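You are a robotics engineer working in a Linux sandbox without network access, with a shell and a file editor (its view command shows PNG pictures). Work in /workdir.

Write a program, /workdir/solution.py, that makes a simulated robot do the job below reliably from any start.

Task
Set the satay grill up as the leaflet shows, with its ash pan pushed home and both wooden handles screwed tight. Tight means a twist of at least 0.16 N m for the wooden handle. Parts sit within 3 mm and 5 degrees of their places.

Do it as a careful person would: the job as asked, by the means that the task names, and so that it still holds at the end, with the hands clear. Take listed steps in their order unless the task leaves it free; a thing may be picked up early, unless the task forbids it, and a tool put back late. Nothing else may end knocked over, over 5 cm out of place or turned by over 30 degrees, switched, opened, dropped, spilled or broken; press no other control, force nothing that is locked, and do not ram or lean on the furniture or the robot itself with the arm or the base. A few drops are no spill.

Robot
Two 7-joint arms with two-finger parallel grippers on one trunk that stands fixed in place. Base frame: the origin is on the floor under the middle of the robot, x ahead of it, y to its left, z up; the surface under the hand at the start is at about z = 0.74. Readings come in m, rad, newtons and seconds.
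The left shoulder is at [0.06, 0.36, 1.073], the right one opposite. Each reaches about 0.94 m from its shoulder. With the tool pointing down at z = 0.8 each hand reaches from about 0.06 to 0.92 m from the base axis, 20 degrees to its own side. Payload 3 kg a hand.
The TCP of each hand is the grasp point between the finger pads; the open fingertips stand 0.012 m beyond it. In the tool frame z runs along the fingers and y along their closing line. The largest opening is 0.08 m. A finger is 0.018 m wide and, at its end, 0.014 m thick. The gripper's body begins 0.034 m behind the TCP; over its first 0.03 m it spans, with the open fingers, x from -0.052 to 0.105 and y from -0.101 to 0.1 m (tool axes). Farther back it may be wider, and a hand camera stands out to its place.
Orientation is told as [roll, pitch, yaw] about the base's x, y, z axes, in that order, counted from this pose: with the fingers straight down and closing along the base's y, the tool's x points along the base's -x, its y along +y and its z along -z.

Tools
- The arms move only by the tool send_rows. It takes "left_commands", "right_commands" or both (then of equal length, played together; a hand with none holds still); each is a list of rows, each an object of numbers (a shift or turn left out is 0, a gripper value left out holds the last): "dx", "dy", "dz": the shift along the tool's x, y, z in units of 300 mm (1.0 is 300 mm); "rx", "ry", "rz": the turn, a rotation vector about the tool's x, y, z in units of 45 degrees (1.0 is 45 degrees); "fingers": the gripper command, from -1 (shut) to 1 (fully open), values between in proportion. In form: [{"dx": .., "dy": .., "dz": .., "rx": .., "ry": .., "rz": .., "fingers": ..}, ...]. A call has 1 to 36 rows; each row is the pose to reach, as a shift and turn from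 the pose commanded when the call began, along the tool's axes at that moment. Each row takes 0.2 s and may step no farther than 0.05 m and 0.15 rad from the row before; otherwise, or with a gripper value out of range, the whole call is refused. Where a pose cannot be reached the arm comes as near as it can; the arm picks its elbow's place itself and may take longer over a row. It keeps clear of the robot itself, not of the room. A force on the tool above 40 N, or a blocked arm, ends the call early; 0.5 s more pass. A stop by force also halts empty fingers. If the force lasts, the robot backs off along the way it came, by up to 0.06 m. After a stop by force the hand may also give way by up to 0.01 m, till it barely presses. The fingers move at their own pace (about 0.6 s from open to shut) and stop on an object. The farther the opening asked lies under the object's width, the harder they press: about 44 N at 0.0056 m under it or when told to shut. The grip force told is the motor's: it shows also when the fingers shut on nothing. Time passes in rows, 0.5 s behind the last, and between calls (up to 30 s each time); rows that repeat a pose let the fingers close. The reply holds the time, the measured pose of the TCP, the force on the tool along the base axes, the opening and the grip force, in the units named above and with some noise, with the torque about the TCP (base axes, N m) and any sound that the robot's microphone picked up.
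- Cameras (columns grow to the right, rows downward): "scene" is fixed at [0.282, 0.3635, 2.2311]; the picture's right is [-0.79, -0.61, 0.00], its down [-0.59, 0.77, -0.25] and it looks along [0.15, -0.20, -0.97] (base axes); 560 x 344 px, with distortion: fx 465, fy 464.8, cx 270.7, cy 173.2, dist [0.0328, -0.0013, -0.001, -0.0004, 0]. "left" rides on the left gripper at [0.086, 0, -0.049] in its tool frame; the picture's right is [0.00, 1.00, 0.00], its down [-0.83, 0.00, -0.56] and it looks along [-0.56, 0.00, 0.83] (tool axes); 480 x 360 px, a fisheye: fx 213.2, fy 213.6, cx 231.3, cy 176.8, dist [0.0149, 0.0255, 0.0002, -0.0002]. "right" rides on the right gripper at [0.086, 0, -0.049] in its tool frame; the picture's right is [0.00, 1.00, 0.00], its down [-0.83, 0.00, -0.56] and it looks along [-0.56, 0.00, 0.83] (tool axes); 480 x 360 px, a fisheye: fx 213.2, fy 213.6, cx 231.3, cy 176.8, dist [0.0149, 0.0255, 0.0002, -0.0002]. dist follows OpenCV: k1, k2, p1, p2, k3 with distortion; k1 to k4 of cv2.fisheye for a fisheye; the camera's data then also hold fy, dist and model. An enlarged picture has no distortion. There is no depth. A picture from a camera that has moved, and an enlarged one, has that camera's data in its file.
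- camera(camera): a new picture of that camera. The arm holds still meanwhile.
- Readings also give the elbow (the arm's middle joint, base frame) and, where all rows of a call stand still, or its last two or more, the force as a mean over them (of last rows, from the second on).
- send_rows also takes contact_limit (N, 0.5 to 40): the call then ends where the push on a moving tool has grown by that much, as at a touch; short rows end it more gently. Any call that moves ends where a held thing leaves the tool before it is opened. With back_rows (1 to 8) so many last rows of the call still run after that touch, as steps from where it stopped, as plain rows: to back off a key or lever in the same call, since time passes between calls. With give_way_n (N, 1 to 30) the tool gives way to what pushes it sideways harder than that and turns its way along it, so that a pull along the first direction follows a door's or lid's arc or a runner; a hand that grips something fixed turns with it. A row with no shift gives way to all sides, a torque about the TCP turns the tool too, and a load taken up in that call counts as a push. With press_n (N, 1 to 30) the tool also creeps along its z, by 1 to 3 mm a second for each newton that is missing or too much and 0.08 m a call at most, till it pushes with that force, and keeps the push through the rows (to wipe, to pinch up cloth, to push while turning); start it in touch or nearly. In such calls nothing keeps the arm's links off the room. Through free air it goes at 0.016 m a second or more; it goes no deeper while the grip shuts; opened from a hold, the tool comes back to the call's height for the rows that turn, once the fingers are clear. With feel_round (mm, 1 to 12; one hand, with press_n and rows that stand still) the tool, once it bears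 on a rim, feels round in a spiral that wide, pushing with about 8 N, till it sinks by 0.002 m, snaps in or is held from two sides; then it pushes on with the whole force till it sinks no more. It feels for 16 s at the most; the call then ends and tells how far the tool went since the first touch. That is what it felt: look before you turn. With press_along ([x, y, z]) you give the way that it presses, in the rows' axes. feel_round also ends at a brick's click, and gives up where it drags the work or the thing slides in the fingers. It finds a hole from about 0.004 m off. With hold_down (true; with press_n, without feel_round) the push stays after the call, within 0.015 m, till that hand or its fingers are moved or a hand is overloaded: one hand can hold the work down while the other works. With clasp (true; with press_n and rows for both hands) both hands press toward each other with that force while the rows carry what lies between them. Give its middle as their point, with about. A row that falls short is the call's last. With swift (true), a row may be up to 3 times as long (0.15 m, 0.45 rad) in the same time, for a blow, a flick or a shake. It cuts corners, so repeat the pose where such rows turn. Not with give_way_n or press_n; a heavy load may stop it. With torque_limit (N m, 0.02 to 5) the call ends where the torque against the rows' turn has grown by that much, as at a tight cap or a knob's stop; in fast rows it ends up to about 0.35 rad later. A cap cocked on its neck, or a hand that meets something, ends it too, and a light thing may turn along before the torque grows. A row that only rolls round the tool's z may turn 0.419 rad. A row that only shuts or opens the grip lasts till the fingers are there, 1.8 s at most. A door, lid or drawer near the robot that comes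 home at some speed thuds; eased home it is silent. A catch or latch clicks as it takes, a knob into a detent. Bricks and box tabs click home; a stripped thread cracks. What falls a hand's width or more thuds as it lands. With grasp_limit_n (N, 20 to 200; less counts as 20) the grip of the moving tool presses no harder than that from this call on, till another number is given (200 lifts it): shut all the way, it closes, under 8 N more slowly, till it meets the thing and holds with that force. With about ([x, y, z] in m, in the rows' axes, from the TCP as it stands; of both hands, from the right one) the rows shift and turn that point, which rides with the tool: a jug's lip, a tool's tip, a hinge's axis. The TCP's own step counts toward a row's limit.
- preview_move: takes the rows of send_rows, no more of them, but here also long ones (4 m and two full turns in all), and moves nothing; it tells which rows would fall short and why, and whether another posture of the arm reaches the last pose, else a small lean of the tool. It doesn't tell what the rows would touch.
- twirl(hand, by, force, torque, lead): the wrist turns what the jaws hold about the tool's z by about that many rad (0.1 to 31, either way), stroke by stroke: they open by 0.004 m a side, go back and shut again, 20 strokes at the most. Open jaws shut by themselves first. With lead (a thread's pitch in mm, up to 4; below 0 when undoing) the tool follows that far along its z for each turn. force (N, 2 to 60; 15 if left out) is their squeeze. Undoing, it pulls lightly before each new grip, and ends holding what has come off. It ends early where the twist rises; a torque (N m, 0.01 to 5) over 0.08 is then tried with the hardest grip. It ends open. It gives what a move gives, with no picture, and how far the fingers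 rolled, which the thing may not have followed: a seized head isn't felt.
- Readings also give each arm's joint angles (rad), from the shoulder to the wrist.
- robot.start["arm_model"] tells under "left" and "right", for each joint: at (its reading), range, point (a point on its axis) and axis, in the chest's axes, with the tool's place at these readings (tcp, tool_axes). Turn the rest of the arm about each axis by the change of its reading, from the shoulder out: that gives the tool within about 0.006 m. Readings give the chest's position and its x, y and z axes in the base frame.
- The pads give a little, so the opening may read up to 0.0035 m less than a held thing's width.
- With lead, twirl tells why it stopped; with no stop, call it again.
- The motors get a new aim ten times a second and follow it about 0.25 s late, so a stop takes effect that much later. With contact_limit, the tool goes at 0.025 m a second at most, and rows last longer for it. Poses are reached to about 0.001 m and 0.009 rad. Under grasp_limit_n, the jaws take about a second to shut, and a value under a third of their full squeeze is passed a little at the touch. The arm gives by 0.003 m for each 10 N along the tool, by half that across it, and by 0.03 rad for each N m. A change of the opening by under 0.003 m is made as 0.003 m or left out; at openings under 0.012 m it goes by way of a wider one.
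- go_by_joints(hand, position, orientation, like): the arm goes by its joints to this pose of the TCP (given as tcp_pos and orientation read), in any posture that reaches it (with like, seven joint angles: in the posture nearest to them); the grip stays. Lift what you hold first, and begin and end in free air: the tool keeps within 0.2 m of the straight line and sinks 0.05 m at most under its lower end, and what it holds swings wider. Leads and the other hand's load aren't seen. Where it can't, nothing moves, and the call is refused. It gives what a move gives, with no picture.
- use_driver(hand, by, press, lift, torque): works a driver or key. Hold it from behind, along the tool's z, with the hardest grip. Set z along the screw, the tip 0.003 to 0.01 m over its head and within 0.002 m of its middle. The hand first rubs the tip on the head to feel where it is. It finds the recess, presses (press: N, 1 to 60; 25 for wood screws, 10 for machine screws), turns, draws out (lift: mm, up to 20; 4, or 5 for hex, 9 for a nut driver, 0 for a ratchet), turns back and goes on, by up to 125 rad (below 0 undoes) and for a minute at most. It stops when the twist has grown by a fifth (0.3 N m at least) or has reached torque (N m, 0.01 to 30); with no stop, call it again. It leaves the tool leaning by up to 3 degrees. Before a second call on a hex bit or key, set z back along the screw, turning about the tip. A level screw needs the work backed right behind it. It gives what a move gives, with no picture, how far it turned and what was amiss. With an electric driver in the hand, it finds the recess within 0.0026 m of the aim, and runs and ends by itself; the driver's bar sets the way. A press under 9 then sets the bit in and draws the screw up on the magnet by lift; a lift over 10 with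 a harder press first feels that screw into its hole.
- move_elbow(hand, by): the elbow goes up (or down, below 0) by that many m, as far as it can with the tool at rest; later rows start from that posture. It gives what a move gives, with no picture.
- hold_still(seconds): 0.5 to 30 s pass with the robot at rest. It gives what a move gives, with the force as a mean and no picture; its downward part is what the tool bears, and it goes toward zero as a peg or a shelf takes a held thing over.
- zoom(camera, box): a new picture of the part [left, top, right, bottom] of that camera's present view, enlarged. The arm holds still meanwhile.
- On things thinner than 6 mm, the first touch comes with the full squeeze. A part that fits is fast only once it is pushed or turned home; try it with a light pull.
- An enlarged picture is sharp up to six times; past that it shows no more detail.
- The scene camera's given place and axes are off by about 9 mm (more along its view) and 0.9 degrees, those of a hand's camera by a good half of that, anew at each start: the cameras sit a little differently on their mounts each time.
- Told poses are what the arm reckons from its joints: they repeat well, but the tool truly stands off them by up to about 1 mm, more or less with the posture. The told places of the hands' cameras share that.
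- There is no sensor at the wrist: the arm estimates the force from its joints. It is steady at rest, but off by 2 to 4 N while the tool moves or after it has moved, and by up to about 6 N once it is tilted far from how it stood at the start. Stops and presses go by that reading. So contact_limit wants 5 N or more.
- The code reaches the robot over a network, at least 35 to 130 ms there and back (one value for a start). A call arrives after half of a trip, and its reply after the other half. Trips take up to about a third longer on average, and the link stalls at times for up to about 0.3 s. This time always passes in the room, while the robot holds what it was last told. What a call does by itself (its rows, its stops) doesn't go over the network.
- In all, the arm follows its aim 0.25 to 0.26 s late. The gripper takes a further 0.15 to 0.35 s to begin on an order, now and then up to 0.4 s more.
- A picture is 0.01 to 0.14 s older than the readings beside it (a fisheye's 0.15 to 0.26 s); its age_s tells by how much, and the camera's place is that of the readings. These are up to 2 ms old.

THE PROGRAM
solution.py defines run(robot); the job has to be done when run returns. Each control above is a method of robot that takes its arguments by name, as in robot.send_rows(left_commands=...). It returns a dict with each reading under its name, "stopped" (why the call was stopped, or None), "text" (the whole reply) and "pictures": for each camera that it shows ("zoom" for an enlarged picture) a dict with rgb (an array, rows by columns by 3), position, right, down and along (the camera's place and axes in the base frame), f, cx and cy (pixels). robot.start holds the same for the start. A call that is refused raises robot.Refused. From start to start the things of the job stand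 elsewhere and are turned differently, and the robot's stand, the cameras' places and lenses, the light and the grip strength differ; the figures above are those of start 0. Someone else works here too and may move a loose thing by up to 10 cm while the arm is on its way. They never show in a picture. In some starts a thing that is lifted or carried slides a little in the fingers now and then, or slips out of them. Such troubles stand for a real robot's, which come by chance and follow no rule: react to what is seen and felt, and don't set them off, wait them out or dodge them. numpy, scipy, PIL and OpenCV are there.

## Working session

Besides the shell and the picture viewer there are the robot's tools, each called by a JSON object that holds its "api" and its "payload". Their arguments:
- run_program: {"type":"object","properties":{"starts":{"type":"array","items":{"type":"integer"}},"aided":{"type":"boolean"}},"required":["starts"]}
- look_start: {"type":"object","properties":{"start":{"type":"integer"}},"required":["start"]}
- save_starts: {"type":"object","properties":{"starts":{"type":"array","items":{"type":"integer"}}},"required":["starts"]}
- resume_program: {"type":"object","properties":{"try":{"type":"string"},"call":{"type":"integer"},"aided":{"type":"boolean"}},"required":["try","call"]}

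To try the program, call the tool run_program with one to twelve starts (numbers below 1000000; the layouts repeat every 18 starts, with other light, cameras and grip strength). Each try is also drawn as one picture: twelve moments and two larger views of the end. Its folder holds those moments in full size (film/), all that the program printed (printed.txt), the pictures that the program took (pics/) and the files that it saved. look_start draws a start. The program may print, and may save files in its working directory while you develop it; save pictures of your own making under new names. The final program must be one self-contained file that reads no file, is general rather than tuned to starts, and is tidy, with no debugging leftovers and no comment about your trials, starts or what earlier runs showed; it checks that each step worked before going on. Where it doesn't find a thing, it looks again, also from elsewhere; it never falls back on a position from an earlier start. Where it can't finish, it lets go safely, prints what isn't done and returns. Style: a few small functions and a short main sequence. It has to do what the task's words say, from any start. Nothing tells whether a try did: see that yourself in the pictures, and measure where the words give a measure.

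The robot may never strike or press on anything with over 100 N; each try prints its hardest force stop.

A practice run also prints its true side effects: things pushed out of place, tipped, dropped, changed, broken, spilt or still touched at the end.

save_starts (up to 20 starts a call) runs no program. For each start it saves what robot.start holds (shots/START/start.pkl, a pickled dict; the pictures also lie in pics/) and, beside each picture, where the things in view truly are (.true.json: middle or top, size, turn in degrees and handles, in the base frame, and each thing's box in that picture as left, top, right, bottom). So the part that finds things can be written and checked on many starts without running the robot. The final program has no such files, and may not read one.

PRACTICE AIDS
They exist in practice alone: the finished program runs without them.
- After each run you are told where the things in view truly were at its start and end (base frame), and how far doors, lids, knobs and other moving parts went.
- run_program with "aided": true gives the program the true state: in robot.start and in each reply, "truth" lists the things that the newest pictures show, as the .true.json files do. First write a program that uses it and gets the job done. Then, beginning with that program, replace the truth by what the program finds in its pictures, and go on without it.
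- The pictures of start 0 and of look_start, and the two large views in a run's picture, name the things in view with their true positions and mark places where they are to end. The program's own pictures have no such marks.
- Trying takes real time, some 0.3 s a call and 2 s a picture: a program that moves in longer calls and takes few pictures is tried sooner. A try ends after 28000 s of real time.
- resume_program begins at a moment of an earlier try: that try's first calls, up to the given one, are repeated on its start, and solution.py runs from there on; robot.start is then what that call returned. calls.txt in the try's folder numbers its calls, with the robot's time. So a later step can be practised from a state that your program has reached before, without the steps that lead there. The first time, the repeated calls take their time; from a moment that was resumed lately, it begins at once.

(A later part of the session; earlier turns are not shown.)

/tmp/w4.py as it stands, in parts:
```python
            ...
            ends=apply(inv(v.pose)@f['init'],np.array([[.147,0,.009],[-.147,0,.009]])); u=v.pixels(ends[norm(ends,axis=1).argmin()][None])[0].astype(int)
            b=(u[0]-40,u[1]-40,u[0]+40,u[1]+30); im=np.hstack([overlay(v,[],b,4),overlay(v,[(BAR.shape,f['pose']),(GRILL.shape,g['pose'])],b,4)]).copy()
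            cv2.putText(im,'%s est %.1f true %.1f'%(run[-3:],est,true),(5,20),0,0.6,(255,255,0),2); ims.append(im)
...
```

```bash
cd /workdir; cat src/d_finding.py
```

```text
# ---------------------------------------------------------------- finding things

TABLE = 0.74
CELL = 3 * MM
CORNER = np.array([0.15, -0.85])
CELLS = CORNER + CELL * np.indices((360, 620)).transpose(1, 2, 0)
STAND = (abs(CELLS) < (0.2, 0.54)).all(-1)
PIT = 200
MARGINS = (2, 5, 9, 14)
CROWDING = np.array([np.inf, 3, 1, 0.3, 0])
SEEN, GLIMPSED = 0.45, 0.25


@dataclass(eq=False)
class Thing:
    """A thing and its pose; seat is its place in the grill's frame once it is fitted."""
    kind: Kind
    pose: np.ndarray
    seat: np.ndarray = None

    @property
    def body(self):
        return self.kind.shape, self.pose

    @property
    def middle(self):
        return apply(self.pose, self.kind.shape.middle)[0]


def on_table(pose):
    return flat(*pose[:2, 3], TABLE, yaw_of(pose))


def ramp(values, start, end):
    return np.clip((values - start) / (end - start), 0, 1)


def plane_at(height, cells=CELLS):
    return np.dstack([cells, np.full(cells.shape[:2], TABLE + height * MM)])


def colours_in(view):
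    """How much each pixel looks like each stuff, judged against the table's own colour."""
    light = np.log(cv2.GaussianBlur(view.picture["rgb"].astype(np.float32), (0, 0), 0.8) + 8)
    tint = light - light[..., 1:2] * np.float32([1, 0, 1])
    if view.arm.table_tint is None:
        pixels = view.pixels(apply(inv(view.pose), plane_at(0)[110:240:3, 110:490:3]))
        view.arm.table_tint = np.median(view.sample(tint, pixels)[view.inside(pixels)], 0)
    red, bright, blue = (tint - view.arm.table_tint).transpose(2, 0, 1)
    colours = {"table": ramp(blue, 0.22, 0.1) * ramp(abs(red), 0.16, 0.08),
               "wood": ramp(red + blue / 4, 0.09, 0.17) * ramp(red, -0.02, 0.06),
               "blue": ramp(blue - red, 0.75, 0.95) * ramp(blue, 0.45, 0.6)}
    colours["metal"] = 1 - sum(colours.values()).clip(max=1)
    colours["dark"] = colours["metal"] * ramp(bright, -0.6, -1.0)
    colours["any"] = 1 - colours["table"]
    return colours


def footprint(shape, pose):
    """The cells that the shape covers, in a square with the pose's place in its middle."""
    half = int(norm(apply(pose, shape.cloud)[:, :2], axis=1).max() / CELL) + 6
    image = np.zeros((8 * half + 4, 8 * half + 4), np.float32)
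    for solid in shape.solids:
        corners = (apply(pose, solid)[:, 1::-1] / CELL + half + 0.5) * 4
        cv2.fillConvexPoly(image, cv2.convexHull(corners.astype(np.int32)), 1)
    return cv2.resize(image, None, fx=0.25, fy=0.25, interpolation=cv2.INTER_AREA)


def disc(radius):
    return cv2.getStructuringElement(cv2.MORPH_ELLIPSE, (2 * radius + 1, 2 * radius + 1))


def values_at(grid, points, step=CELL):
    cells = ((points[..., :2] - CORNER) / step).astype(int)
    return grid.take(np.ravel_multi_index(cells.T, grid.shape, mode="clip")).T


class Relief:
    """The heights of things on a millimetre grid, grown by several margins."""

    def __init__(self, things, heaps):
        heights = np.full(3 * np.array(heaps.shape), -PIT, np.int16)
        solids = [apply(thing.pose, solid) for thing in things for solid in thing.kind.shape.solids]
        for solid in sorted(solids, key=lambda solid: solid[:, 2].max()):
            corners = ((solid[:, :2] - CORNER) / MM).round().astype(np.int32)[:, ::-1]
            cv2.fillConvexPoly(heights, cv2.convexHull(corners), round((solid[:, 2].max() - TABLE) / MM))
        heights = np.maximum(heights, heaps.astype(np.int16).repeat(3, 0).repeat(3, 1))
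        self.floors = []
        for margin, more in zip(MARGINS, np.diff(MARGINS, prepend=0)):
            heights = cv2.dilate(heights, disc(more))
            self.floors.append(heights + np.where(heights > 0, margin, 3).astype(np.int16))

    def crowding(self, cloud, poses, over=0.0):
        """How much speaks against each pose of the points; without end where they would touch."""
        poses = (shift(*-CORNER, over - TABLE) @ np.reshape(poses, (-1, 4, 4)) / MM).astype(np.float32)
        result = np.zeros(len(poses))
        for i, pose in enumerate(poses):
            x, y, z = pose[:3, :3] @ cloud.T.astype(np.float32) + pose[:3, 3:]
            cells = np.ravel_multi_index((x.astype(int), y.astype(int)), self.floors[0].shape, mode="clip")
            result[i] = CROWDING[sum((z >= floor.take(cells)).all() for floor in self.floors)]
        return result

    def dropped(self, cloud, poses):
        """The poses, each lowered or raised till the points just bear on something."""
        points = apply(poses, cloud)
        floors = values_at(self.floors[0], points, MM) - MARGINS[0]
        poses[:, 2, 3] += (TABLE + floors * MM - points[..., 2]).max(1)
        return poses


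def scattered(shape, poses, random, slide, tilt, yaw):
    """Each pose shifted and turned about the shape's middle at random, by about that much."""
    noise = random.normal(size=(len(poses), 6)) * np.c_[slide, slide, slide, tilt, tilt, yaw]
    turns = Rotation.from_rotvec(noise[:, 3:] * (0, 0, 1)) * Rotation.from_rotvec(noise[:, 3:] * (1, 1, 0))
    moved = poses.copy()
    moved[:, :3, :3] = turns.as_matrix() @ poses[:, :3, :3]
    moved[:, :3, 3] += noise[:, :3] + (poses - moved)[:, :3, :3] @ shape.middle
    return moved


@cache
def outlines(shape):
    """Directions all round a shape, and some of the edge points that show from each."""
    directions = Rotation.create_group("I").apply(unit(np.array([0.13, 0.31, 0.94])))
    shown = [shape.outline(shape.middle + 0.4 * direction) for direction in directions]
    return directions, np.array([some[np.linspace(0, len(some) - 1, 48).astype(int)] for some in shown])


class Clues:
    """What a view shows beside the things that are struck out: colours, edges, and how far it is free.
    An edge is a vector at twice its angle, so that it does not matter which of its sides is brighter."""

    def __init__(self, view):
        self.view, self.colours = view, colours_in(view)
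        self.free = FAR * view.inside(np.indices(view.image.shape[1::-1]).T).astype(np.float32, order="C")
        light = np.log(view.image) / np.float32(4 * view.grain)
        squares = ((cv2.Sobel(light, -1, 1, 0) + 1j * cv2.Sobel(light, -1, 0, 1)) ** 2).sum(2)
        self.edges = np.dstack([squares.real, squares.imag]) / (abs(squares)[..., None] + 14)
        self.strike(*view.hand, [], 8 * MM)

    def strike(self, shape, pose, blocks, reach=4 * MM):
        placed = inv(self.view.pose) @ pose
        shown = shape.outline(inv(placed)[:3, 3])
        shown = shown[~self.view.hidden(apply(placed, shape.points[shown]), blocks)]
        pixels, along = self.view.trace(shape, placed, shown)
        cv2.polylines(self.edges, np.stack([pixels - along, pixels + along], 1).round().astype(np.int32), False, 0, 3)
        self.free = np.minimum(self.free, self.view.depths(shape, pose, reach))

    def match(self, kind, poses, blur):
        """How well the view agrees with a thing at each of the poses."""
        view, shape, placed = self.view, kind.shape, (inv(self.view.pose) @ poses).astype(np.float32)
        directions, shown = outlines(shape)
        shown = shown[((inv(placed)[:, :3, 3] - shape.middle) @ directions.T).argmax(1)]
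        pixels, along = view.trace(shape, placed, shown)
        seen = norm(apply(placed, shape.points[shown]), axis=2) < view.sample(self.free, pixels) + 8 * MM
        x, y = np.moveaxis(along, 2, 0)
        edges = dot(view.sample(cv2.GaussianBlur(self.edges, (0, 0), blur), pixels), np.dstack([y * y - x * x, -2 * x * y]))
        stuff = view.sample(self.colours[kind.colour], 0.7 * pixels + 0.3 * pixels.mean(1, keepdims=True))
        return (seen * edges[..., 0]).mean(1) * (0.1 + (seen * stuff).sum(1) / (seen.sum(1) + 1))


class Overview:
    """The table as many views show it. What is known is struck out, and earlier heaps are left aside."""

    def __init__(self, views, heaps):
        self.views, self.clues, self.known = views, [Clues(view) for view in views], []
        bare = cv2.erode((self.level(0, "table")[0] > 0.6).astype(np.uint8), disc(2))
        patches = cv2.findContours(bare, cv2.RETR_EXTERNAL, cv2.CHAIN_APPROX_SIMPLE)[0]
        outline = np.vstack([patch for patch in patches if cv2.contourArea(patch) > max(map(cv2.contourArea, patches)) / 6])
        self.top = cv2.fillConvexPoly(0 * bare, cv2.boxPoints(cv2.minAreaRect(outline)).astype(np.int32), 1)
        self.open = cv2.erode(self.top * (heaps == 0), disc(2), borderValue=0)

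    def strike(self, *things):
        self.known += things
        for thing, clues in product(things, self.clues):
            clues.strike(*thing.body, [other.body for other in things if other is not thing])

    def level(self, height, *colours):
        """For each cell at that height: the share of the views that show each colour there."""
        points, sums = plane_at(height), 0
        for view, clues in zip(self.views, self.clues):
            near, mask = apply(inv(view.pose), points).astype(np.float32), np.float32(clues.free == FAR)
            layers = np.dstack([mask * clues.colours[colour] for colour in colours] + [mask])
            weight = ramp(norm(near, axis=-1, keepdims=True), 0.85, 0.35) ** 2
            sums = sums + weight * view.sample(layers, view.pixels(near))
        return ((sums[..., :-1] + 0.01) / (sums[..., -1:] + 0.02)).astype(np.float32).transpose(2, 0, 1)

    def match(self, kind, poses, blur=1):
        """How well the five most telling views agree with a thing at each of the poses."""
        points = apply(poses, kind.shape.sketch[::4])
        clear = (values_at(self.open, points) * (points[..., 2] > TABLE - 4 * MM)).mean(1)
        return clear * np.sort([clues.match(kind, poses, blur) for clues in self.clues], 0)[-5:].mean(0).clip(0)

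    def guesses(self, kind, count):
        """For each way to rest: where the footprint best matches the kind's colour, with table round it."""
        stuff, table = self.level(kind.height, kind.colour, "table")
        stuff, table = stuff ** 3 * self.open, np.maximum(1 - (1 - table) ** 3, 1 - self.top)
        for rest in kind.rests:
            poses = [turn(z=yaw * DEG) @ rest for yaw in range(0, kind.period_on(rest), 3)]
            best, which = 0 * stuff, np.zeros(stuff.shape, int)
            for index, pose in enumerate(poses):
                inner = footprint(kind.shape, pose)
                rim = cv2.dilate(inner, disc(4)) - cv2.dilate(inner, disc(1))
                score = cv2.filter2D(stuff, -1, inner / inner.sum()) * cv2.filter2D(table, -1, rim / rim.sum())
                which[score > best], best = index, np.maximum(best, score)
            for _ in range(count):
                i, j = np.unravel_index(best.argmax(), best.shape)
                yield shift(*CELLS[i, j], TABLE) @ poses[which[i, j]], best[i, j]
                cv2.circle(best, (j, i), 25 if kind is GRILL else 7, 0, -1)

    def accept(self, kind, fits, least):
        """Strikes out the best of the fits, if it is rated that well."""
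        ratings = [share * self.match(kind, pose[None])[0] ** 0.5 for pose, share in fits]
        if max(ratings, default=0) > least:
            pose = fits[np.argmax(ratings)][0]
            if kind is POT:
                pose = max(pose, pose @ MOUTH @ turn(x=PI), key=self.hollowness)
            self.strike(Thing(kind, kind.upright(pose)))

    def hollowness(self, pot):
        """How dark the pot's mouth shows. Its outline alone is the same from both ends."""
        weights, darks = [], []
        for view, clues in zip(self.views, self.clues):
            mouth = inv(view.pose) @ pot @ MOUTH
            pixel = view.pixels(mouth[None, None, :3, 3])
            shown = view.sample(clues.free, pixel).item() > norm(mouth[:3, 3])
            weights.append(shown * max(0, -unit(mouth[:3, 3]) @ mouth[:3, 2]) ** 2)
            darks.append(1 / view.sample(view.image, pixel).sum() ** 0.5)
        return np.dot(weights, darks) / (sum(weights) + 0.05)

    def find_on_table(self, kind, least=0.4):
        fits = []
        for pose, score in self.guesses(kind, 3):
            for guess in (pose, reversed_end_for_end(kind, pose))[:1 + (kind.period_on(pose) == 360)]:
                fitted, share = fit_resting(kind, guess, self.views, self.known)
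                fits.append((fitted, share * score ** 0.5))
        self.accept(kind, fits, least)

    def find_shield_in_block(self):
        blocks = [thing.body for thing in self.known]
        self.accept(SHIELD, [fit_pose(SHIELD.shape, pose @ place(0, 0, 8), self.views, pose, (15, 1, 0, 0, 0, 0.5), blocks)
                             for shape, pose in blocks if shape is BLOCK.shape], 0.3)

    def candidates(self, kind, hints):
        """Drops the shape in many ways round the hints, and breeds the poses that match best."""
        random, shape, count = np.random.default_rng(), kind.shape, 30000
        starts = [*hints, *(on_table(hint) @ rest for hint in hints for rest in kind.rests)]
        sizes = np.exp(random.uniform(np.log([5 * MM, DEG, 2 * DEG]), np.log([0.12, 1.6, 2]), (count, 3)))
        poses = scattered(shape, random.choice(starts, count), random, *sizes.T)
        relief = Relief(self.known, 0 * self.open)
        poses = np.vstack([hints, in_batches(lambda some: relief.dropped(shape.sketch, some), poses, 3000)])
        scores = in_batches(lambda some: self.match(kind, some, 3), poses, 6000)
        for kept, size, blur in [(400, 10, 3), (200, 7, 2.5), (100, 6, 2), (50, 4, 1.5), (25, 3, 1), (10, 2, 1)]:
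            sizes = np.tile(np.linspace(0, size * MM, 6000 // kept), kept)
            poses = poses[np.argsort(-scores)[:kept]].repeat(6000 // kept, 0)
            poses = scattered(shape, poses, random, sizes, sizes / shape.radius, sizes / shape.radius)
            scores = self.match(kind, poses, blur).reshape(kept, -1)
            poses, scores = poses.reshape(kept, -1, 4, 4)[range(kept), scores.argmax(1)], scores.max(1)
        return [*poses, *hints]

    def find_anywhere(self, kind, hints):
        """Seeks a thing in any pose, such as one that has fallen onto something."""
        hints, blocks = hints + [guess for guess, _ in self.guesses(kind, 1)], [thing.body for thing in self.known]
        self.accept(kind, [fit_freely(kind, pose, self.views, blocks, 2) for pose in self.candidates(kind, hints)], 0.15)

    def heaps(self):
        """Heights (mm) to keep over the other things on the table. They may rise toward the back;
        the widest one, the leaflet, does so steeply. Between the table and the robot's stand the hands may go lower."""
        table = self.level(0, "table")[0]
        doubtful, covered = (cv2.morphologyEx(self.top * (table < limit), cv2.MORPH_OPEN, disc(3)) for limit in (0.55, 0.25))
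        labels = cv2.connectedComponents(doubtful)[1] * covered
        outlines = [cv2.convexHull(cv2.findNonZero(np.uint8(labels == label))) for label in np.unique(labels)[1:]]
        heights = np.zeros(table.shape)
        for rank, outline in enumerate(sorted(outlines, key=lambda outline: -np.ptp(outline[..., 0]))):
            inside = cv2.fillConvexPoly(0 * covered, outline, 1)
            depth = inside.cumsum(0) * CELL / MM
            heights = np.maximum(heights, inside * (25 + 0.4 * depth if rank else 12 + 2 * depth))
        front = cv2.dilate(self.top, disc(3)).argmax(0)
        front[front == 0] = np.median(front[front > 0])
        return np.where(STAND, 15, heights.clip(max=280) - PIT * (np.c_[:len(heights)] < front))


def reversed_end_for_end(kind, pose):
    pivot = shift(*apply(pose, kind.shape.cloud).mean(0))
    return pivot @ turn(z=PI) @ inv(pivot) @ pose


def fit_resting(kind, pose, views, others, slack=4):
    """Fits a thing that keeps its height and may be off by some millimetres."""
    spread = (slack, slack, 0, 0, 0, (kind.period_on(pose) > 1) * min(8, slack * MM / kind.shape.radius / DEG))
    axes = shift(*apply(pose, kind.shape.middle)[0])
    return fit_pose(kind.shape, pose, views, axes, spread, [other.body for other in others])


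def fit_freely(kind, pose, views, blocks, slack):
    """Fits a thing that may be off by about that many millimetres, in any direction."""
    degrees = min(2 * slack, slack * MM / kind.shape.radius / DEG)
    spread = (slack, slack, slack, degrees, degrees, degrees * (kind.spin > 30))
    return fit_pose(kind.shape, pose, views, pose @ shift(*kind.shape.middle), spread, blocks)


def calibrate(views, grill):
    """Fits the grill and the open fingertips together with how each camera sits on its hand."""
    arms = list(dict.fromkeys(view.arm for view in views))
    spreads = np.array([(4, 4, 1, 0, 0, 1.5)] + [(3.5, 3.5, 6, 0.35, 0.35, 0.35)] * len(arms)) * MM_AND_DEG

    def poses(x):
        return [nudge(twist) for twist in x.reshape(-1, 6) * spreads]

    def tool_placing(x, view):
        return inv(view.arm.mount @ poses(x)[1 + arms.index(view.arm)])

    def grill_placing(x, view):
        return inv(view.told @ poses(x)[1 + arms.index(view.arm)]) @ grill @ poses(x)[0]

    x, share = fit([(GRILL.shape, view, grill_placing, [view.hand]) for view in views]
                   + [(FINGERTIPS, view, tool_placing, []) for view in views], spreads.size)
    change, *errors = poses(x)
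    return on_table(grill @ change), share, dict(zip(arms, errors))
```

```bash
cd /workdir; cat src/b_shapes.py; cat dev/load.py; cat dev/log.py; cat dev/extra.py
```

```text
# ---------------------------------------------------------------- the parts and the hand

DOWN = turn(y=PI)


def place(x, y, z, yaw=0):
    return flat(x * MM, y * MM, z * MM, yaw * DEG)


class Grasp:
    """The tool's pose in a thing's frame, in mm and degrees: fingers down and closing along y,
    then turned by the yaw, tilted so that the hand's camera rises, and rolled. The thing is that wide
    between the fingers. With a lean they come askew, and the thing rights itself in their grip.
    A grasp that is not for fitting only serves to put the thing elsewhere."""

    def __init__(self, x, y, z, width, yaw=0, tilt=0, lean=0, cost=0.0, play=9, roll=0, fitting=True):
        self.pose = place(x, y, z, yaw) @ DOWN @ turn(y=tilt * DEG) @ turn(x=roll * DEG)
        self.taking = turn(x=lean * DEG) @ self.pose
        self.width, self.opening, self.cost, self.fitting = width, max(round(width) + play, 14), cost, fitting


@dataclass(eq=False)
class Kind:
    """A kind of thing. Lengths are in mm and angles in degrees."""
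    name: str
    shape: Shape
    colour: str                 # the stuff that it shows from all sides
    height: float               # ... at this height over the table
    rests: tuple = (shift(),)   # how it may rest on the table
    spin: int = 360             # after how much of a turn about its own z it is the same; 30 or less: round
    roll: int = 360             # ... and about its own x
    grasps: tuple = ()
    seats: tuple = ()           # its places in the grill's frame
    entry: tuple = (0, 0, 25)   # from where it goes straight into its place

    def turned(self, *rotation):
        return shift(*self.shape.middle) @ turn(*rotation) @ shift(*-self.shape.middle)

    @property
    def spins(self):
        """The turns that make no difference to where it is gripped."""
        flips = [shift()] + [self.turned(PI)] * (self.roll == 180)
        return np.array([flip @ turn(z=angle * DEG) for flip in flips for angle in range(0, 360, self.spin)])

    def period_on(self, rest):
        """After how much of a turn on the table it looks the same, resting like that."""
        if abs(rest[2, 2]) < 0.9:
            return 180 if self.roll == 180 else 360
        return self.spin if self.spin > 30 else 1

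    def upright(self, pose):
        """Of the poses that look the same, the one with y most level and z highest."""
        axis, step = ((0, 0, DEG), 1) if self.spin <= 30 else ((DEG, 0, 0), self.roll)
        same = [pose @ self.turned(*np.multiply(axis, angle)) for angle in range(0, 360, step)]
        return max(same, key=lambda other: other[2, 2] - abs(other[2, 1]))


def tooth(a, b):
    return prism((137, 140), [(a, 105), (a, 113), (a + 3, 117), (b - 3, 117), (b, 113), (b, 105)])


# x runs along the grill, y from the ash pan's slot to the clips of the wind shield.
GRILL = Kind("grill", Shape([
    box((-140, 140), (-52, 52), (30.3, 33.5)),
    box((-137, 137), (49, 52), (33.5, 105)),
    box((-92, 92), (-52, -49), (56.3, 105)),
    *mirrored(
        box((92, 137), (-52, -49), (33.5, 105)),
        box((137, 140), (-52, 52), (33.5, 105)),
        tooth(-52, -36), tooth(-24, 24), tooth(36, 52),
        box((92, 95), (-49, 49), (33.5, 60.7)),
        box((129.5, 137), (-49, 49), (57, 60.7)),
        box((140, 212), (-14, 14), (76.5, 80)),
        lathe((4, 80), (4, 92.8), (3, 94), sides=range(0, 32, 2)) + (197, 0, 0),
        box((118, 136), (37, 50.7), (0, 30.3)),
        box((118, 136), (-50.7, -37), (0, 30.3)),
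        box((108, 130), (52, 60.4), (73, 76)),
        box((127.5, 130), (52, 58), (76, 100)),
        prism((108, 130), [(58, 76), (60.4, 76), (60.4, 106), (58, 100)])),
    box((118, 140), (-60, -52), (54.2, 57.4)),
    lathe((31.1, 54.2), (31.1, 57.4)) + (138, -88, 0),
    *(wall + (138, -88, 0) for wall in tube((27, 57.4), (28.3, 72), (31.1, 72), (31.1, 57.4)))]),
    "metal", 75)
RING = place(138, -88, 57.4)
HANDLE = Kind(
    "wooden handle", Shape([lathe((12, 0), (12, 18)), lathe((12, 18), (16, 24), (16, 46), (12.7, 52))], 2),
    "wood", 16, rests=(place(-26.5, 0, 16) @ turn(y=PI / 2), shift()), spin=30,
    grasps=[Grasp(0, 0, 38, 32)]
    + [Grasp(3 * side, 0, 35, 32, 0, side * tilt, cost=tilt / 200, fitting=False)
       for side in (-1, 1) for tilt in (60, 75, 90, 105, 120)]
    + [Grasp(0, 5 * side, 26, 52, cost=2, roll=side * 90, fitting=False) for side in (-1, 1)],
    seats=[place(x, 0, 80) for x in (197, -197)], entry=(0, 0, 24))
PAN = Kind(
    "ash pan", Shape([box((-97.8, 97.8), (-2.5, 0), (0, 24.5)), box((-14, 14), (-28.2, -2.5), (2.5, 22)),
                      box((-88.2, 88.2), (0, 93.5), (0, 2.5)), *mirrored(box((85.7, 88.2), (2.5, 91), (2.5, 17))),
                      *(box((-88.2, 88.2), (y, y + 2.5), (2.5, 17)) for y in (0, 91))]),
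    "metal", 14, grasps=[Grasp(0, -19, 19, 28, 90, -28), Grasp(0, -19, 19, 28, -90, 28)],
    seats=[place(0, -52, 33.5)], entry=(0, -106, 3))
GRATE = Kind(
    "fire grate", Shape([box((-134, 134), (-46.5, 46.5), (0, 3)), box((-4, 4), (-23.2, 23.2), (3, 33.2)),
                         *mirrored(*(box((25, 117), (y - 1.5, y + 1.5), (3, 11.3)) for y in (18, -18)))]),
    "dark", 4, spin=180, grasps=[Grasp(0, 0, 23, 8, 90), Grasp(0, 0, 25, 8, 90, 15, cost=1)],
    seats=[place(0, 0, 61.2)], entry=(0, 0, 65))
LOG = Kind(
    "charcoal log", Shape([prism((-50, 50), [(-9.8, 0), (9.8, 0), (19.6, 17), (9.8, 34), (-9.8, 34), (-19.6, 17)])], 3),
    "dark", 17, spin=180, roll=60,
    grasps=[Grasp(x, 0, 24.5, 39, 0, tilt, cost=(abs(x) + abs(tilt)) / 30, play=6)
            for x in (-20, 0, 20) for tilt in (-15, 0, 15)],
    seats=[place(x, 0, 64.8) for x in (71, -71)], entry=(0, 0, 52))
BAR = Kind(
    "skewer bar", Shape([box((-144.5, 144.5), (-4.8, 4.8), (4, 13.6)), *mirrored(box((144.5, 153), (-8.8, 8.8), (0, 17.6)))]),
    "metal", 11, spin=180, roll=90,
    grasps=[Grasp(x, 0, 19.5 + abs(tilt) / 8 + abs(lean) / 20, 10, 0, tilt, lean,
                  cost=(x / 45) ** 2 + (abs(tilt) + 2 * abs(lean)) / 12, fitting=abs(x) < 90)
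            for x in (-90, -50, -25, 0, 25, 50, 90) for tilt in (-20, 0, 20) for lean in (-10, 0, 10)],
    seats=[place(0, y, 101.2) for y in (30, -30)], entry=(0, 0, 24))
SHIELD = Kind(
    "wind shield", Shape([box((-125, 125), (-1.8, 1.8), (0, 80))]), "metal", 3,
    rests=(place(0, 40, 1.8) @ turn(x=PI / 2),), spin=180, roll=180,
    grasps=[Grasp(x, 0, 70, 3.6, 0, tilt, cost=(x / 40) ** 2 + abs(tilt) / 40)
            for x in (-50, -25, 0, 25, 50) for tilt in (-20, 0, 20)]
    + [Grasp(x, 0, 70, 3.6, 0, tilt, lean, cost=(x / 40) ** 2 + 1, play=76)
       for x in (-70, -55, 55, 70) for tilt in (-20, 0, 20) for lean in (-22, 22)],
    seats=[place(0, 55, 76)], entry=(0, 1.8, 40))
FLAT_SHIELD = Kind(
    "wind shield", Shape([box((-125, 125), (-40, 40), (0, 3.6))]), "metal", 3, spin=180,
    grasps=[Grasp(x, 0, 15.6 + abs(tilt) / 9, 71, yaw, tilt, cost=(x + abs(tilt)) / 30)
            for x in (30, 65) for yaw in (90, -90) for tilt in (-25, 0, 25)])
POT = Kind(
    "basting pot", Shape([lathe((26, 0), (26, 43)), *tube((23.5, 43), (23.5, 48), (26, 48), (26, 43))]),
    "blue", 32, rests=(shift(), place(-24, 0, 26) @ turn(y=PI / 2)), spin=15,
    grasps=[Grasp(0, 0, 35, 52, 0, tilt, cost=abs(tilt) / 40) for tilt in (-20, 0, 20)]
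    + [Grasp(0, 0, 29, 52, 0, side * tilt, cost=3) for side in (-1, 1) for tilt in (30, 45, 60, 90, 120)], seats=[RING])
MOUTH = place(0, 0, 48)
LID = Kind(
    "pot lid", Shape([lathe((19, 0), (21, 7)), lathe((26.3, 7), (26.3, 10)), lathe((7.9, 10), (7.9, 28), (6, 30))], 3),
    "blue", 9, spin=15,
    grasps=[Grasp(0, 0, 25 + abs(tilt) / 8, 16, 0, tilt, cost=abs(tilt) / 20) for tilt in (-20, 0, 20)]
    + [Grasp(side * 9, 0, 20, 16, 0, side * 90, cost=3) for side in (-1, 1)],
    seats=[RING @ place(0, 0, 41)], entry=(0, 0, 18))
BLOCK = Kind("slotted block", Shape(mirrored(box((-80, 80), (3.5, 22), (0, 25)), signs=(1, -1, 1))), "any", 15, spin=180)
LEAFLET_ORDER = [HANDLE, PAN, GRATE, LOG, BAR, SHIELD, POT, LID]
FINGERTIPS = Shape(mirrored(prism((40.5, 49.4), [(9.1, -5.6), (9.1, 9.3), (-9.1, 12.8), (-9.1, -5.6)])[:, [1, 0, 2]],
                            signs=(1, -1, 1)), 2)


@cache
def hand_shape(opening):
    """The hand in the tool's frame, for an opening in whole millimetres."""
    y = opening / 2
    finger = [box((-9.5, 9.5), (y, y + 15), (-7, 12)),
              np.vstack([box((-9.5, 9.5), (y + 8, y + 15), (-7,)), box((-11, 11), (y + 15, y + 26), (-23, -34))])]
    return Shape([
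        *mirrored(*finger, signs=(1, -1, 1)),
        np.vstack([box((-20, 20), (-101, 101), (-34,)), box((-32, 32), (-104, 104), (-125,))]),
        box((-55, -28), (-18, 18), (-83, -44)),
        prism((-17, 17), [(25, -85), (25, -98), (92, -84), (110, -69), (95, -45)])[:, [1, 0, 2]],
        lathe((50, -100), (50, -300), sides=range(0, 32, 4))], 8)
import sys,pickle,time,glob; sys.path.insert(0,'/workdir')
def source(parts='abcdefgh'): return ''.join(open(f).read() for f in sorted(glob.glob('/workdir/src/[%s]_*.py'%parts)))
def survey(s): return pickle.load(open(f'/workdir/runs/012_start{s}/survey.pkl' if s<9 else f'/workdir/runs/013_start{s+18}/survey.pkl','rb'))
from PIL import Image
def sheet(ims,name,cols=3,rot=True):
    import numpy as np
    ims=[i[::-1,::-1] if rot else i for i in ims]
    h=max(i.shape[0] for i in ims); w=max(i.shape[1] for i in ims)
    ims=[np.pad(i,((0,h-i.shape[0]),(0,w-i.shape[1]),(0,0))) for i in ims]
    while len(ims)%cols: ims.append(np.zeros_like(ims[0]))
    Image.fromarray(np.vstack([np.hstack(ims[i:i+cols]) for i in range(0,len(ims),cols)])).save(name)
def true_pose(t):
    n=t['name'].split()[-1]; P=flat(*t['centre'][:2],t['foot_top_z'][0],t['yaw']*DEG)
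    if n=='grill': return n,GRILL,P@shift(y=0.0295)
    if n=='pan': return n,PAN,P@shift(y=-0.033)
    if n=='handle': return n,HANDLE,(flat(*t['centre'],t['yaw']*DEG)@turn(y=-PI/2) if t['tilt']>45 else flat(*t['centre'],0))@shift(z=-0.0265)
    if n=='block': return n,BLOCK,P@turn(z=PI/2)
    S=dict(grate=GRATE,log=LOG,bar=BAR,shield=SHIELD,pot=POT,lid=LID).get(n)
    return n,S,P
def all_truth(D):
    T={}
    for v in D:
        for t in v.get('truth') or []: T[(t['name'],tuple(t['centre']))]=t
    return [x for x in map(true_pose,T.values()) if x[1]]
class FakeArm:
    def __init__(s,name): import numpy as np; s.name=name; s.side=1 if name=='left' else -1; s.mount_error=np.eye(4); s.hand=hand_shape(80); s.table_tint=None; s.mount=shift(0.086,0,-0.049)@turn(y=-0.597)@turn(z=PI/2); s.pose=np.eye(4)
def views_of(s,tags=('park',0,1,2,3,4)):
    A={n:FakeArm(n) for n in('left','right')}; D=[v for v in survey(s) if v['tag'] in tags]
    return [View(v['pic'],A[v['hand']]) for v in D],list(A.values()),all_truth([v for v in survey(s) if v['tag']!='leaflet'])
def world_of(s):
    W=fake_world(); d=pickle.load(open(f'/workdir/dev/world{s}.pkl','rb'))
    K={k.name:k for k in LEAFLET_ORDER+[GRILL,BLOCK]}
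    W.things=[Thing(K[n],p) for n,p in d['things']]; W.heaps=d['heaps']; W.top=d['top']; return W
def draw_world(W,label=''):
    R=W.relief(); h=R.floors[0][::3,::3].astype(float).clip(0); im=cv2.applyColorMap((np.sqrt(h/280)*255).clip(0,255).astype(np.uint8),cv2.COLORMAP_TURBO)[...,::-1].copy(); im[(W.top==0)&(h<4)]=40
    im=im[::-1,::-1][20:300,40:580].copy(); cv2.putText(im,str(label),(5,25),0,0.8,(255,255,255),2); return im
def load_pic(path):
    import json, numpy as np
    d=json.load(open(path.replace('.png','.json'))); d['rgb']=np.array(Image.open(path).convert('RGB')); return d
def overlay(view,bodies,box=None,k=3):
    import numpy as np, cv2
    im=cv2.resize(view.picture['rgb'],None,fx=k,fy=k,interpolation=cv2.INTER_CUBIC); im=(255*(im/255.)**0.7).astype(np.uint8)
    for (shape,pose),col in zip(bodies,[(255,0,0),(0,255,0),(0,255,255),(255,0,255),(255,255,0)]*4):
        P=inv(view.pose)@pose; i=shape.outline(inv(P)[:3,3]); pts=apply(P,shape.points[i]); pts=pts[pts[:,2]>0.005]
        for u,v in (view.pixels(pts)+0.5)*k-0.5: cv2.circle(im,(int(round(u)),int(round(v))),1,col,-1)
    return im if box is None else im[box[1]*k:box[3]*k,box[0]*k:box[2]*k]
def run_views(run):
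    """{call: View} for a run, with its calibration, and the fits that it made"""
    import numpy as np, os
    d=f'/workdir/runs/{run}'; calls=[int(l.split()[0]) for l in open(d+'/calls.txt') if l.split()[-1]=='camera']
    pics=[p for p in sorted(glob.glob(d+'/pics/*.png')) if not os.path.basename(p).startswith('000') and 'zoom' not in p]
    st=pickle.load(open(sorted(glob.glob(d+'/state*.pkl'))[0],'rb')); A={}
    for n,(m,t) in zip(('left','right'),st['arms']): A[n]=FakeArm(n); A[n].mount_error=m; A[n].table_tint=t
    class Lazy(dict):
        def __missing__(s,c):
            p=pics[calls.index(c)]; s[c]=View(load_pic(p),A[p.split('_')[-1][:-4]]); return s[c]
    V=Lazy(); V.calls=calls
    return V,pickle.load(open(d+'/fits.pkl','rb'))
def run_fits(run):
    """views, and fits as dicts with the true centre"""
    import re, numpy as np
    V,F=run_views(run); K={k.name:k for k in LEAFLET_ORDER+[GRILL,BLOCK]}; out=[]
    L=[l for l in open(f'/workdir/runs/{run}/log.txt') if '    fit ' in l]; assert len(L)==len(F)
    for f,l in zip(F,L):
        m=re.search(r'err (\[.*?\]) tilt (\S+)/\S+ yaw (\S+)/',l); k=K[f[1]]
        out.append(dict(call=f[0],kind=k,init=f[2],pose=f[3],axes=f[4],spread=f[5],who=l.split()[3],n=len(f[6]),more=f[8:],
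            true=None if not m else apply(f[3],k.shape.middle)[0]-np.array(eval(m[1]))*MM,tilt=m and float(m[2]),yaw=m and float(m[3])))
    return V,out
def recalibrate(run,V):
    G=pickle.load(open(sorted(glob.glob(f'/workdir/runs/{run}/state*.pkl'))[0],'rb'))['things'][0][1]
    W=[V[c] for c in V.calls[:12]]
    for v in W: v.hand=(hand_shape(80),v.tool)
    G,q,E=calibrate(W,G); G,q,E=max((G,q,E),calibrate(W,G),key=lambda r:r[1])
    for a,e in E.items(): a.mount_error=e
    return G

class Run:
    """A run of the newer log format: its views by call, and its fits with views, blocks and truth."""
    def __init__(s,run):
        import re, os, numpy as np
        s.d=d=f'/workdir/runs/{run}'; s.K={k.name:k for k in LEAFLET_ORDER+[GRILL,BLOCK]}
        s.calls=[int(l.split()[0]) for l in open(d+'/calls.txt') if l.split()[-1] in('camera','zoom')]
        s.pics=[p for p in sorted(glob.glob(d+'/pics/*.png')) if not os.path.basename(p).startswith('000')]
        s.calls=s.calls[-len(s.pics):]
        F=pickle.load(open(d+'/fits.pkl','rb')) or []; L=[l for l in open(d+'/log.txt') if '    fit ' in l]; assert len(L)==len(F); s.fits=[]; s.cache={}
        for f,l in zip(F,L):
            m=re.search(r'err (\[.*?\]) tilt (\S+)/\S+ yaw (\S+)/',l); k=s.K[f[1]]
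            s.fits.append(dict(call=f[0],kind=k,init=f[2],pose=f[3],axes=f[4],spread=f[5],who=l.split()[3],poses=f[6],tools=f[7],blocks=f[8],q=float(l.split(' q ')[1].split()[0]),
                true=None if not m else apply(f[3],k.shape.middle)[0]-np.array(eval(m[1]))*MM,tilt=m and float(m[2]),yaw=m and float(m[3])))
    def picture(s,c): return load_pic(s.pics[s.calls.index(c)])
    def blocks(s,f): return [(s.K[n].shape if isinstance(n,str) else hand_shape(n),P) for n,P in f['blocks']]
    def views(s,f):
        import numpy as np
        out=[]; i=s.calls.index(f['call'])
        for P,T in zip(f['poses'],f['tools']):
            c=min(s.calls[max(0,i-1):i+1][::-1],key=lambda c:round(norm(np.array(s.picture(c)['position'])-(T@FakeArm('left').mount)[:3,3]),3))
            a=FakeArm('left'); v=View(s.picture(c),a); a.mount_error=inv(v.told)@P
            hands=[(n,B) for n,B in f['blocks'] if not isinstance(n,str) and norm(B[:3,3]-T[:3,3])<0.003]
            v.hand=(hand_shape(hands[0][0] if hands else f['kind'].grasps[0].opening//2*2 if f['kind'].grasps else 14),T); out.append(v)
        return out
    def at(s,call,who=None): return [f for f in s.fits if f['call']==call and who in(None,f['who'])][-1]

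def first_views(run):
    R=Run(run); A={n:FakeArm(n) for n in('left','right')}
    V=[View(load_pic(p),A[p.split('_')[-1][:-4]]) for p in R.pics[:12]]
    st=pickle.load(open(sorted(glob.glob(R.d+'/state*.pkl'))[0],'rb'))
    return R,V,A,st

def fake_view(pic,arm):
    arm.pose=camera_pose(pic)@inv(arm.mount); return View(pic,arm)
def survey_at(run,call):
    """The 12 views of the survey that begins after that call, and the last state before it."""
    import os
    R=Run(run); A={n:FakeArm(n) for n in('left','right')}; S=sorted(glob.glob(R.d+'/state*.pkl'),key=lambda p:int(p.split('state')[-1][:-4]))
    before=[p for p in S if int(p.split('state')[-1][:-4])<=call] or S[:1]; st=pickle.load(open(before[-1],'rb'))
    for n,(m,t) in zip(A,st['arms']): A[n].mount_error=m; A[n].table_tint=t
    i=[c>call for c in R.calls].index(True)
    V=[fake_view(load_pic(p),A[p.split('_')[-1][:-4]]) for p in R.pics[i:i+12]]
    return V,[Thing(R.K[n],p,None if k is None else R.K[n].seats[k]) for n,p,k in st['things']]

def fake_world(V=None,things=(),heaps=None,top=None):
    W=World.__new__(World); W.link=None; W.fallen=[]; W.things=list(things); W.heaps=np.zeros(CELLS.shape[:2]) if heaps is None else heaps.astype(float); W.top=top; W.arms=[]
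    for name,side in(('left',1),('right',-1)):
        old=[v.arm for v in V or [] if v.arm.name==name]
        a=old[0] if old else FakeArm(name); a.load=None; a.mishaps=[]
        a.parked=flat(0.48,0.03+side*0.6,1.04,-side*1.15)@DOWN@turn(y=-0.35); a.posture=lambda t,side=side:Posture(side,np.asarray(t)); a.parked_balls=a.posture(a.parked).balls; a.pose=a.parked
        W.arms.append(a)
    return W
def state_of(run,call,after=False):
    d=f'/workdir/runs/{run}'; S=sorted(glob.glob(d+'/state*.pkl'),key=lambda p:int(p.split('state')[-1][:-4])); n=lambda p:int(p.split('state')[-1][:-4])
    return pickle.load(open([p for p in S if n(p)>call][0] if after else ([p for p in S if n(p)<=call] or S[:1])[-1],'rb'))
def with_stand(W):
    front=cv2.dilate(W.top,disc(3)).argmax(0); front[front==0]=np.median(front[front>0]); W.heaps=np.where(STAND,15,W.heaps.clip(0)-PIT*(np.c_[:len(W.heaps)]<front)); return W


# ======== development logging (not part of the final program)
import pickle, time, traceback, os
_log = open('log.txt', 'w'); _state = dict(calls=0, truth=[], t=0, world=None)
def log(*a):
    print('[%d %.0fs]' % (_state['calls'], _state['t']), *a, file=_log, flush=True)
def _r(v, n=1): return np.round(np.asarray(v, float), n).tolist()
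def true_pose(t):
    n=t['name'].split()[-1]; P=flat(*t['centre'][:2],t['foot_top_z'][0],t['yaw']*DEG)
    if n=='grill': return n,GRILL,P@shift(y=0.0295)
    if n=='pan': return n,PAN,P@shift(y=-0.033)
    if n=='handle': return n,HANDLE,(flat(*t['centre'],t['yaw']*DEG)@turn(y=-PI/2) if t['tilt']>45 else flat(*t['centre'],0))@shift(z=-0.0265)
    if n=='block': return n,BLOCK,P@turn(z=PI/2)
    return n,dict(grate=GRATE,log=LOG,bar=BAR,shield=SHIELD,pot=POT,lid=LID).get(n),P
def _versus(shape, pose):
    c = apply(pose, shape.middle)[0]; best = None
    for t in _state['truth']:
        n, K, P = true_pose(t)
        if K is not None and K.shape is shape:
            tc = apply(P, shape.middle)[0] if K is GRILL else np.array(t['centre'])
            if best is None or norm(c - tc) < norm(best[0]): best = (c - tc, t)
    return '' if best is None else 'err %s tilt %s/%.1f yaw %s/%.1f' % (_r(best[0] / MM), best[1]['tilt'], np.arccos(np.clip(pose[2, 2], -1, 1)) / DEG, best[1]['yaw'], yaw_of(pose) / DEG)
_call = Link.call
def call(self, control, **kw):
    _state['calls'] += 1
    r = _call(self, control, **kw)
    _state['t'] = r.get('t', _state['t'])
    if r.get('truth') and control in ('camera', 'zoom'):
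        _state['truth'] = r['truth']; _state.setdefault('truths', {})[_state['calls']] = r['truth']
    extra = [l for l in r['text'].split('\n') if l and not l.startswith(('left_', 'right_', 't:', 'chest', 'truth', 'stopped', 'hardest', 'stops so')) and 'joints allow' not in l and control not in ('camera', 'zoom')]
    opts = {k: v for k, v in kw.items() if 'commands' not in k}
    if control == 'go_by_joints': opts = dict(before=_state.get(kw['hand']), after=r[kw['hand'] + '_joint angles']); extra.append('UNTWIST')
    for h in ('left', 'right'): _state[h] = r.get(h + '_joint angles', _state.get(h))
    if 'short by' in r['text']: extra.append(str([_state['left'], _state['right']]))
    if r.get('stopped') or extra:
        hands = [h for h in ('left', 'right') if h + '_commands' in kw or kw.get('hand') == h]
        log('  ', control, opts, (r.get('stopped') or '')[:90], ' / '.join(extra)[:400], [(_r(r[h + '_contact_force']), r[h + '_opening']) for h in hands])
    return r
Link.call = call
_fit_pose = fit_pose
_names = {id(k.shape): k.name for k in LEAFLET_ORDER + [GRILL, BLOCK]}
def fit_pose(shape, pose, views, axes, spread, blocks=(), **kw):
    p, q = _fit_pose(shape, pose, views, axes, spread, blocks, **kw)
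    if len(views) < 4:
        import sys
        f = sys._getframe(1); who = f.f_code.co_name if f.f_code.co_name != 'fit_resting' else f.f_back.f_code.co_name
        if who == 'fit_freely': who = f.f_back.f_code.co_name + ('' if spread[0] < 3 else '_wide')
        if who == '<genexpr>': who = 'refit_load' if spread[0] < 2 else 'wide'
        if who == 'fit_grill': who = 'own' if 'dist' in views[0].picture else 'side'
        log('   fit', who, _names[id(shape)], 'q %.2f' % q, 'chg', _r(twist_of(inv(axes) @ p @ inv(pose) @ axes) / MM_AND_DEG), _versus(shape, p))
        _state.setdefault('fits', []).append((_state['calls'], _names[id(shape)], pose, p, axes, spread, [v.pose for v in views], [v.hand[1] for v in views], [(_names.get(id(b), None) or round(2000 * abs(b.solids[0][:, 1]).min()), P) for b, P in blocks]))
    return p, q
def dump(world):
    pickle.dump(dict(things=[(t.kind.name, t.pose, None if t.seat is None else [i for i, s in enumerate(t.kind.seats) if s is t.seat][0]) for t in world.things],
                     heaps=world.heaps.astype(np.int16), top=world.top, arms=[(a.mount_error, a.table_tint) for a in world.arms]), open('state%03d.pkl' % _state['calls'], 'wb'))
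def restore(world, path):
    d = pickle.load(open(path, 'rb')); K = {k.name: k for k in LEAFLET_ORDER + [GRILL, BLOCK]}
    world.things = [Thing(K[n], p, None if s is None else K[n].seats[s]) for n, p, s in d['things']]; world.heaps = d['heaps'].astype(float); world.top = d['top']
    for a, (m, t) in zip(world.arms, d['arms']): a.mount_error, a.table_tint = m, t
def _wrap(name):
    f = globals().get(name)
    if f is None: return
    def g(*a, **k):
        w = a[0] if isinstance(a[0], World) else None; t0 = time.process_time()
        if name == 'look_round' and RESUME and not _state.get('resumed'):
            _state['resumed'] = True; restore(w, '/workdir/runs/%s/state%03d.pkl' % RESUME[:2]); _state['calls'] = RESUME[1]
            if len(RESUME) < 3: return None
        if name == 'look_round' and w.things: dump(w)
        if name == 'take_stock' and a[1] is None: return
        if name == 'pick':
            dump(w); m = a[1]; k_ = m.thing.kind
            log('PICK', k_.name, m.arm.name, 'grasp', [i for i, x in enumerate(k_.grasps) if x is m.grasp], 'from', _r(m.start[:3, 3], 3), 'to', _r(m.end[:3, 3], 3), 'seat' if m.seat is not None else 'spot', 'dq', [_r(x.reading('joint angles') - x.posture(x.pose).joints)[:3:2] for x in w.arms])
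        else: log(name.upper(), *[x.kind.name if isinstance(x, Thing) else x.name for x in a if isinstance(x, (Thing, Kind, Arm))])
        try: r = f(*a, **k)
        except Trouble as e:
            log('TROUBLE in', name, e); raise
        if name == 'take_stock':
            log('  found', ' '.join(t.kind.name.split()[-1] + '*' * (t.seat is not None) for t in w.things), [_r(twist_of(x.mount_error) / MM_AND_DEG) for x in w.arms], 'cpu %.0f' % (time.process_time() - t0)); dump(w)
        return r
    globals()[name] = g
for _n in ('look_round', 'take_stock', 'install', 'pick', 'put_aside', 'fit_in', 'carry_grill', 'slide', 'let_go', 'screw_tight', 'push_home', 'feel_onto_stud', 'inspect', 'look_along'): _wrap(_n)
_anywhere = Overview.find_anywhere
def find_anywhere(self, kind, hints):
    n = len(self.known); _anywhere(self, kind, hints); t = self.known[-1]
    if n == len(self.known): return log('  anywhere', kind.name, 'NOT FOUND')
    _state['truth'] = list({(x['name'], tuple(x['centre'])): x for c, T in _state.get('truths', {}).items() if c > _state['calls'] - 22 for x in T}.values())
    log('  anywhere', kind.name, 'at', _r(t.middle, 3), 'in grill', _r(apply(inv(self.known[0].pose), t.middle)[0] / MM, 0), _versus(*t.body))
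Overview.find_anywhere = find_anywhere
_run = run
def run(robot):
    import socket; log('START', time.strftime('%H:%M:%S'), socket.gethostname(), os.cpu_count(), os.getcwd())
    try: _run(robot)
    except Exception:
        log(traceback.format_exc()); print(traceback.format_exc()[-150:])
    pickle.dump(_state.get('fits'), open('fits.pkl', 'wb')); pickle.dump(_state.get('truths'), open('truths.pkl', 'wb')); log('END', time.strftime('%H:%M:%S'), 'cpu %.0f' % time.process_time())
_link_init = Link.__init__
def _init(self, robot):
    _link_init(self, robot)
    if RESUME:
        self.readings.update(robot.hold_still(seconds=0.5))
        self.readings['pictures'] = {n: robot.camera(camera=n)['pictures'][n] for n in ('left', 'right')}
Link.__init__ = _init

_let_go = let_go
def let_go(world):
    _let_go(world); _state['n'] = _state.get('n', 0) + 1
    if _state['n'] >= 2: raise RuntimeError('enough')
_insert = insert
def insert(world, arm, within):
    off = np.random.default_rng().choice([-2.5, 0, 2.5]); log('OFFSET', off)
    _insert(world, arm, place(off, 0, 0) @ within)
_look_along = look_along
def look_along(world, arm, bar):
    off = _look_along(world, arm, bar); G = [true_pose(t)[2] for t in _state['truth'] if t['name'] == 'satay grill']
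    log('ALONG %.1f' % (off * (inv(world.grill.pose) @ bar.pose)[0, 0] / MM), 'true', [_r(apply(inv(G[0]), t['centre'])[0, :2] / MM) for t in _state['truth'] if G and t['name'] == 'skewer bar' and t['centre'][2] > 0.84])
    return off
def set_up(world):
    take_stock(world, look_round(world))
    install(world, BAR)
```

```bash
cd /workdir; timeout 550 python /tmp/w4.py 031_start240 031_start243 031_start247 031_start251; ls runs/031*/ -d
```

```text
runs/031_start217/
runs/031_start234/
runs/031_start237/
runs/031_start238/
runs/031_start240/
runs/031_start241/
runs/031_start243/
runs/031_start246/
runs/031_start247/
runs/031_start248/
runs/031_start249/
runs/031_start251/Traceback (most recent call last):
  File "/tmp/w4.py", line 17, in <module>
    cv2.putText(im,'%s est %.1f true %.1f'%(run[-3:],est,true),(5,20),0,0.6,(255,255,0),2); ims.append(im)
    ~~~~~~~~~~~^^^^^^^^^^^^^^^^^^^^^^^^^^^^^^^^^^^^^^^^^^^^^^^^^^^^^^^^^^^^^^^^^^^^^^^^^^^
cv2.error: OpenCV(4.12.0) :-1: error: (-5:Bad argument) in function 'putText'
> Overload resolution failed:
>  - Layout of the output array img is incompatible with cv::Mat
>  - Expected Ptr<cv::UMat> for argument 'img'
```

```bash
cd /workdir; sed -i 's/b,4)\]).copy()/b,4)]).copy(order="C")/' /tmp/w4.py; sed -i 's/b=(u\[0\]-40,u\[1\]-40,u\[0\]+40,u\[1\]+30)/u=u.clip(45,400); b=(u[0]-40,u[1]-40,u[0]+40,u[1]+30)/' /tmp/w4.py; timeout 550 python /tmp/w4.py 031_start240 031_start243 031_start247 031_start251
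```

```text
7
```

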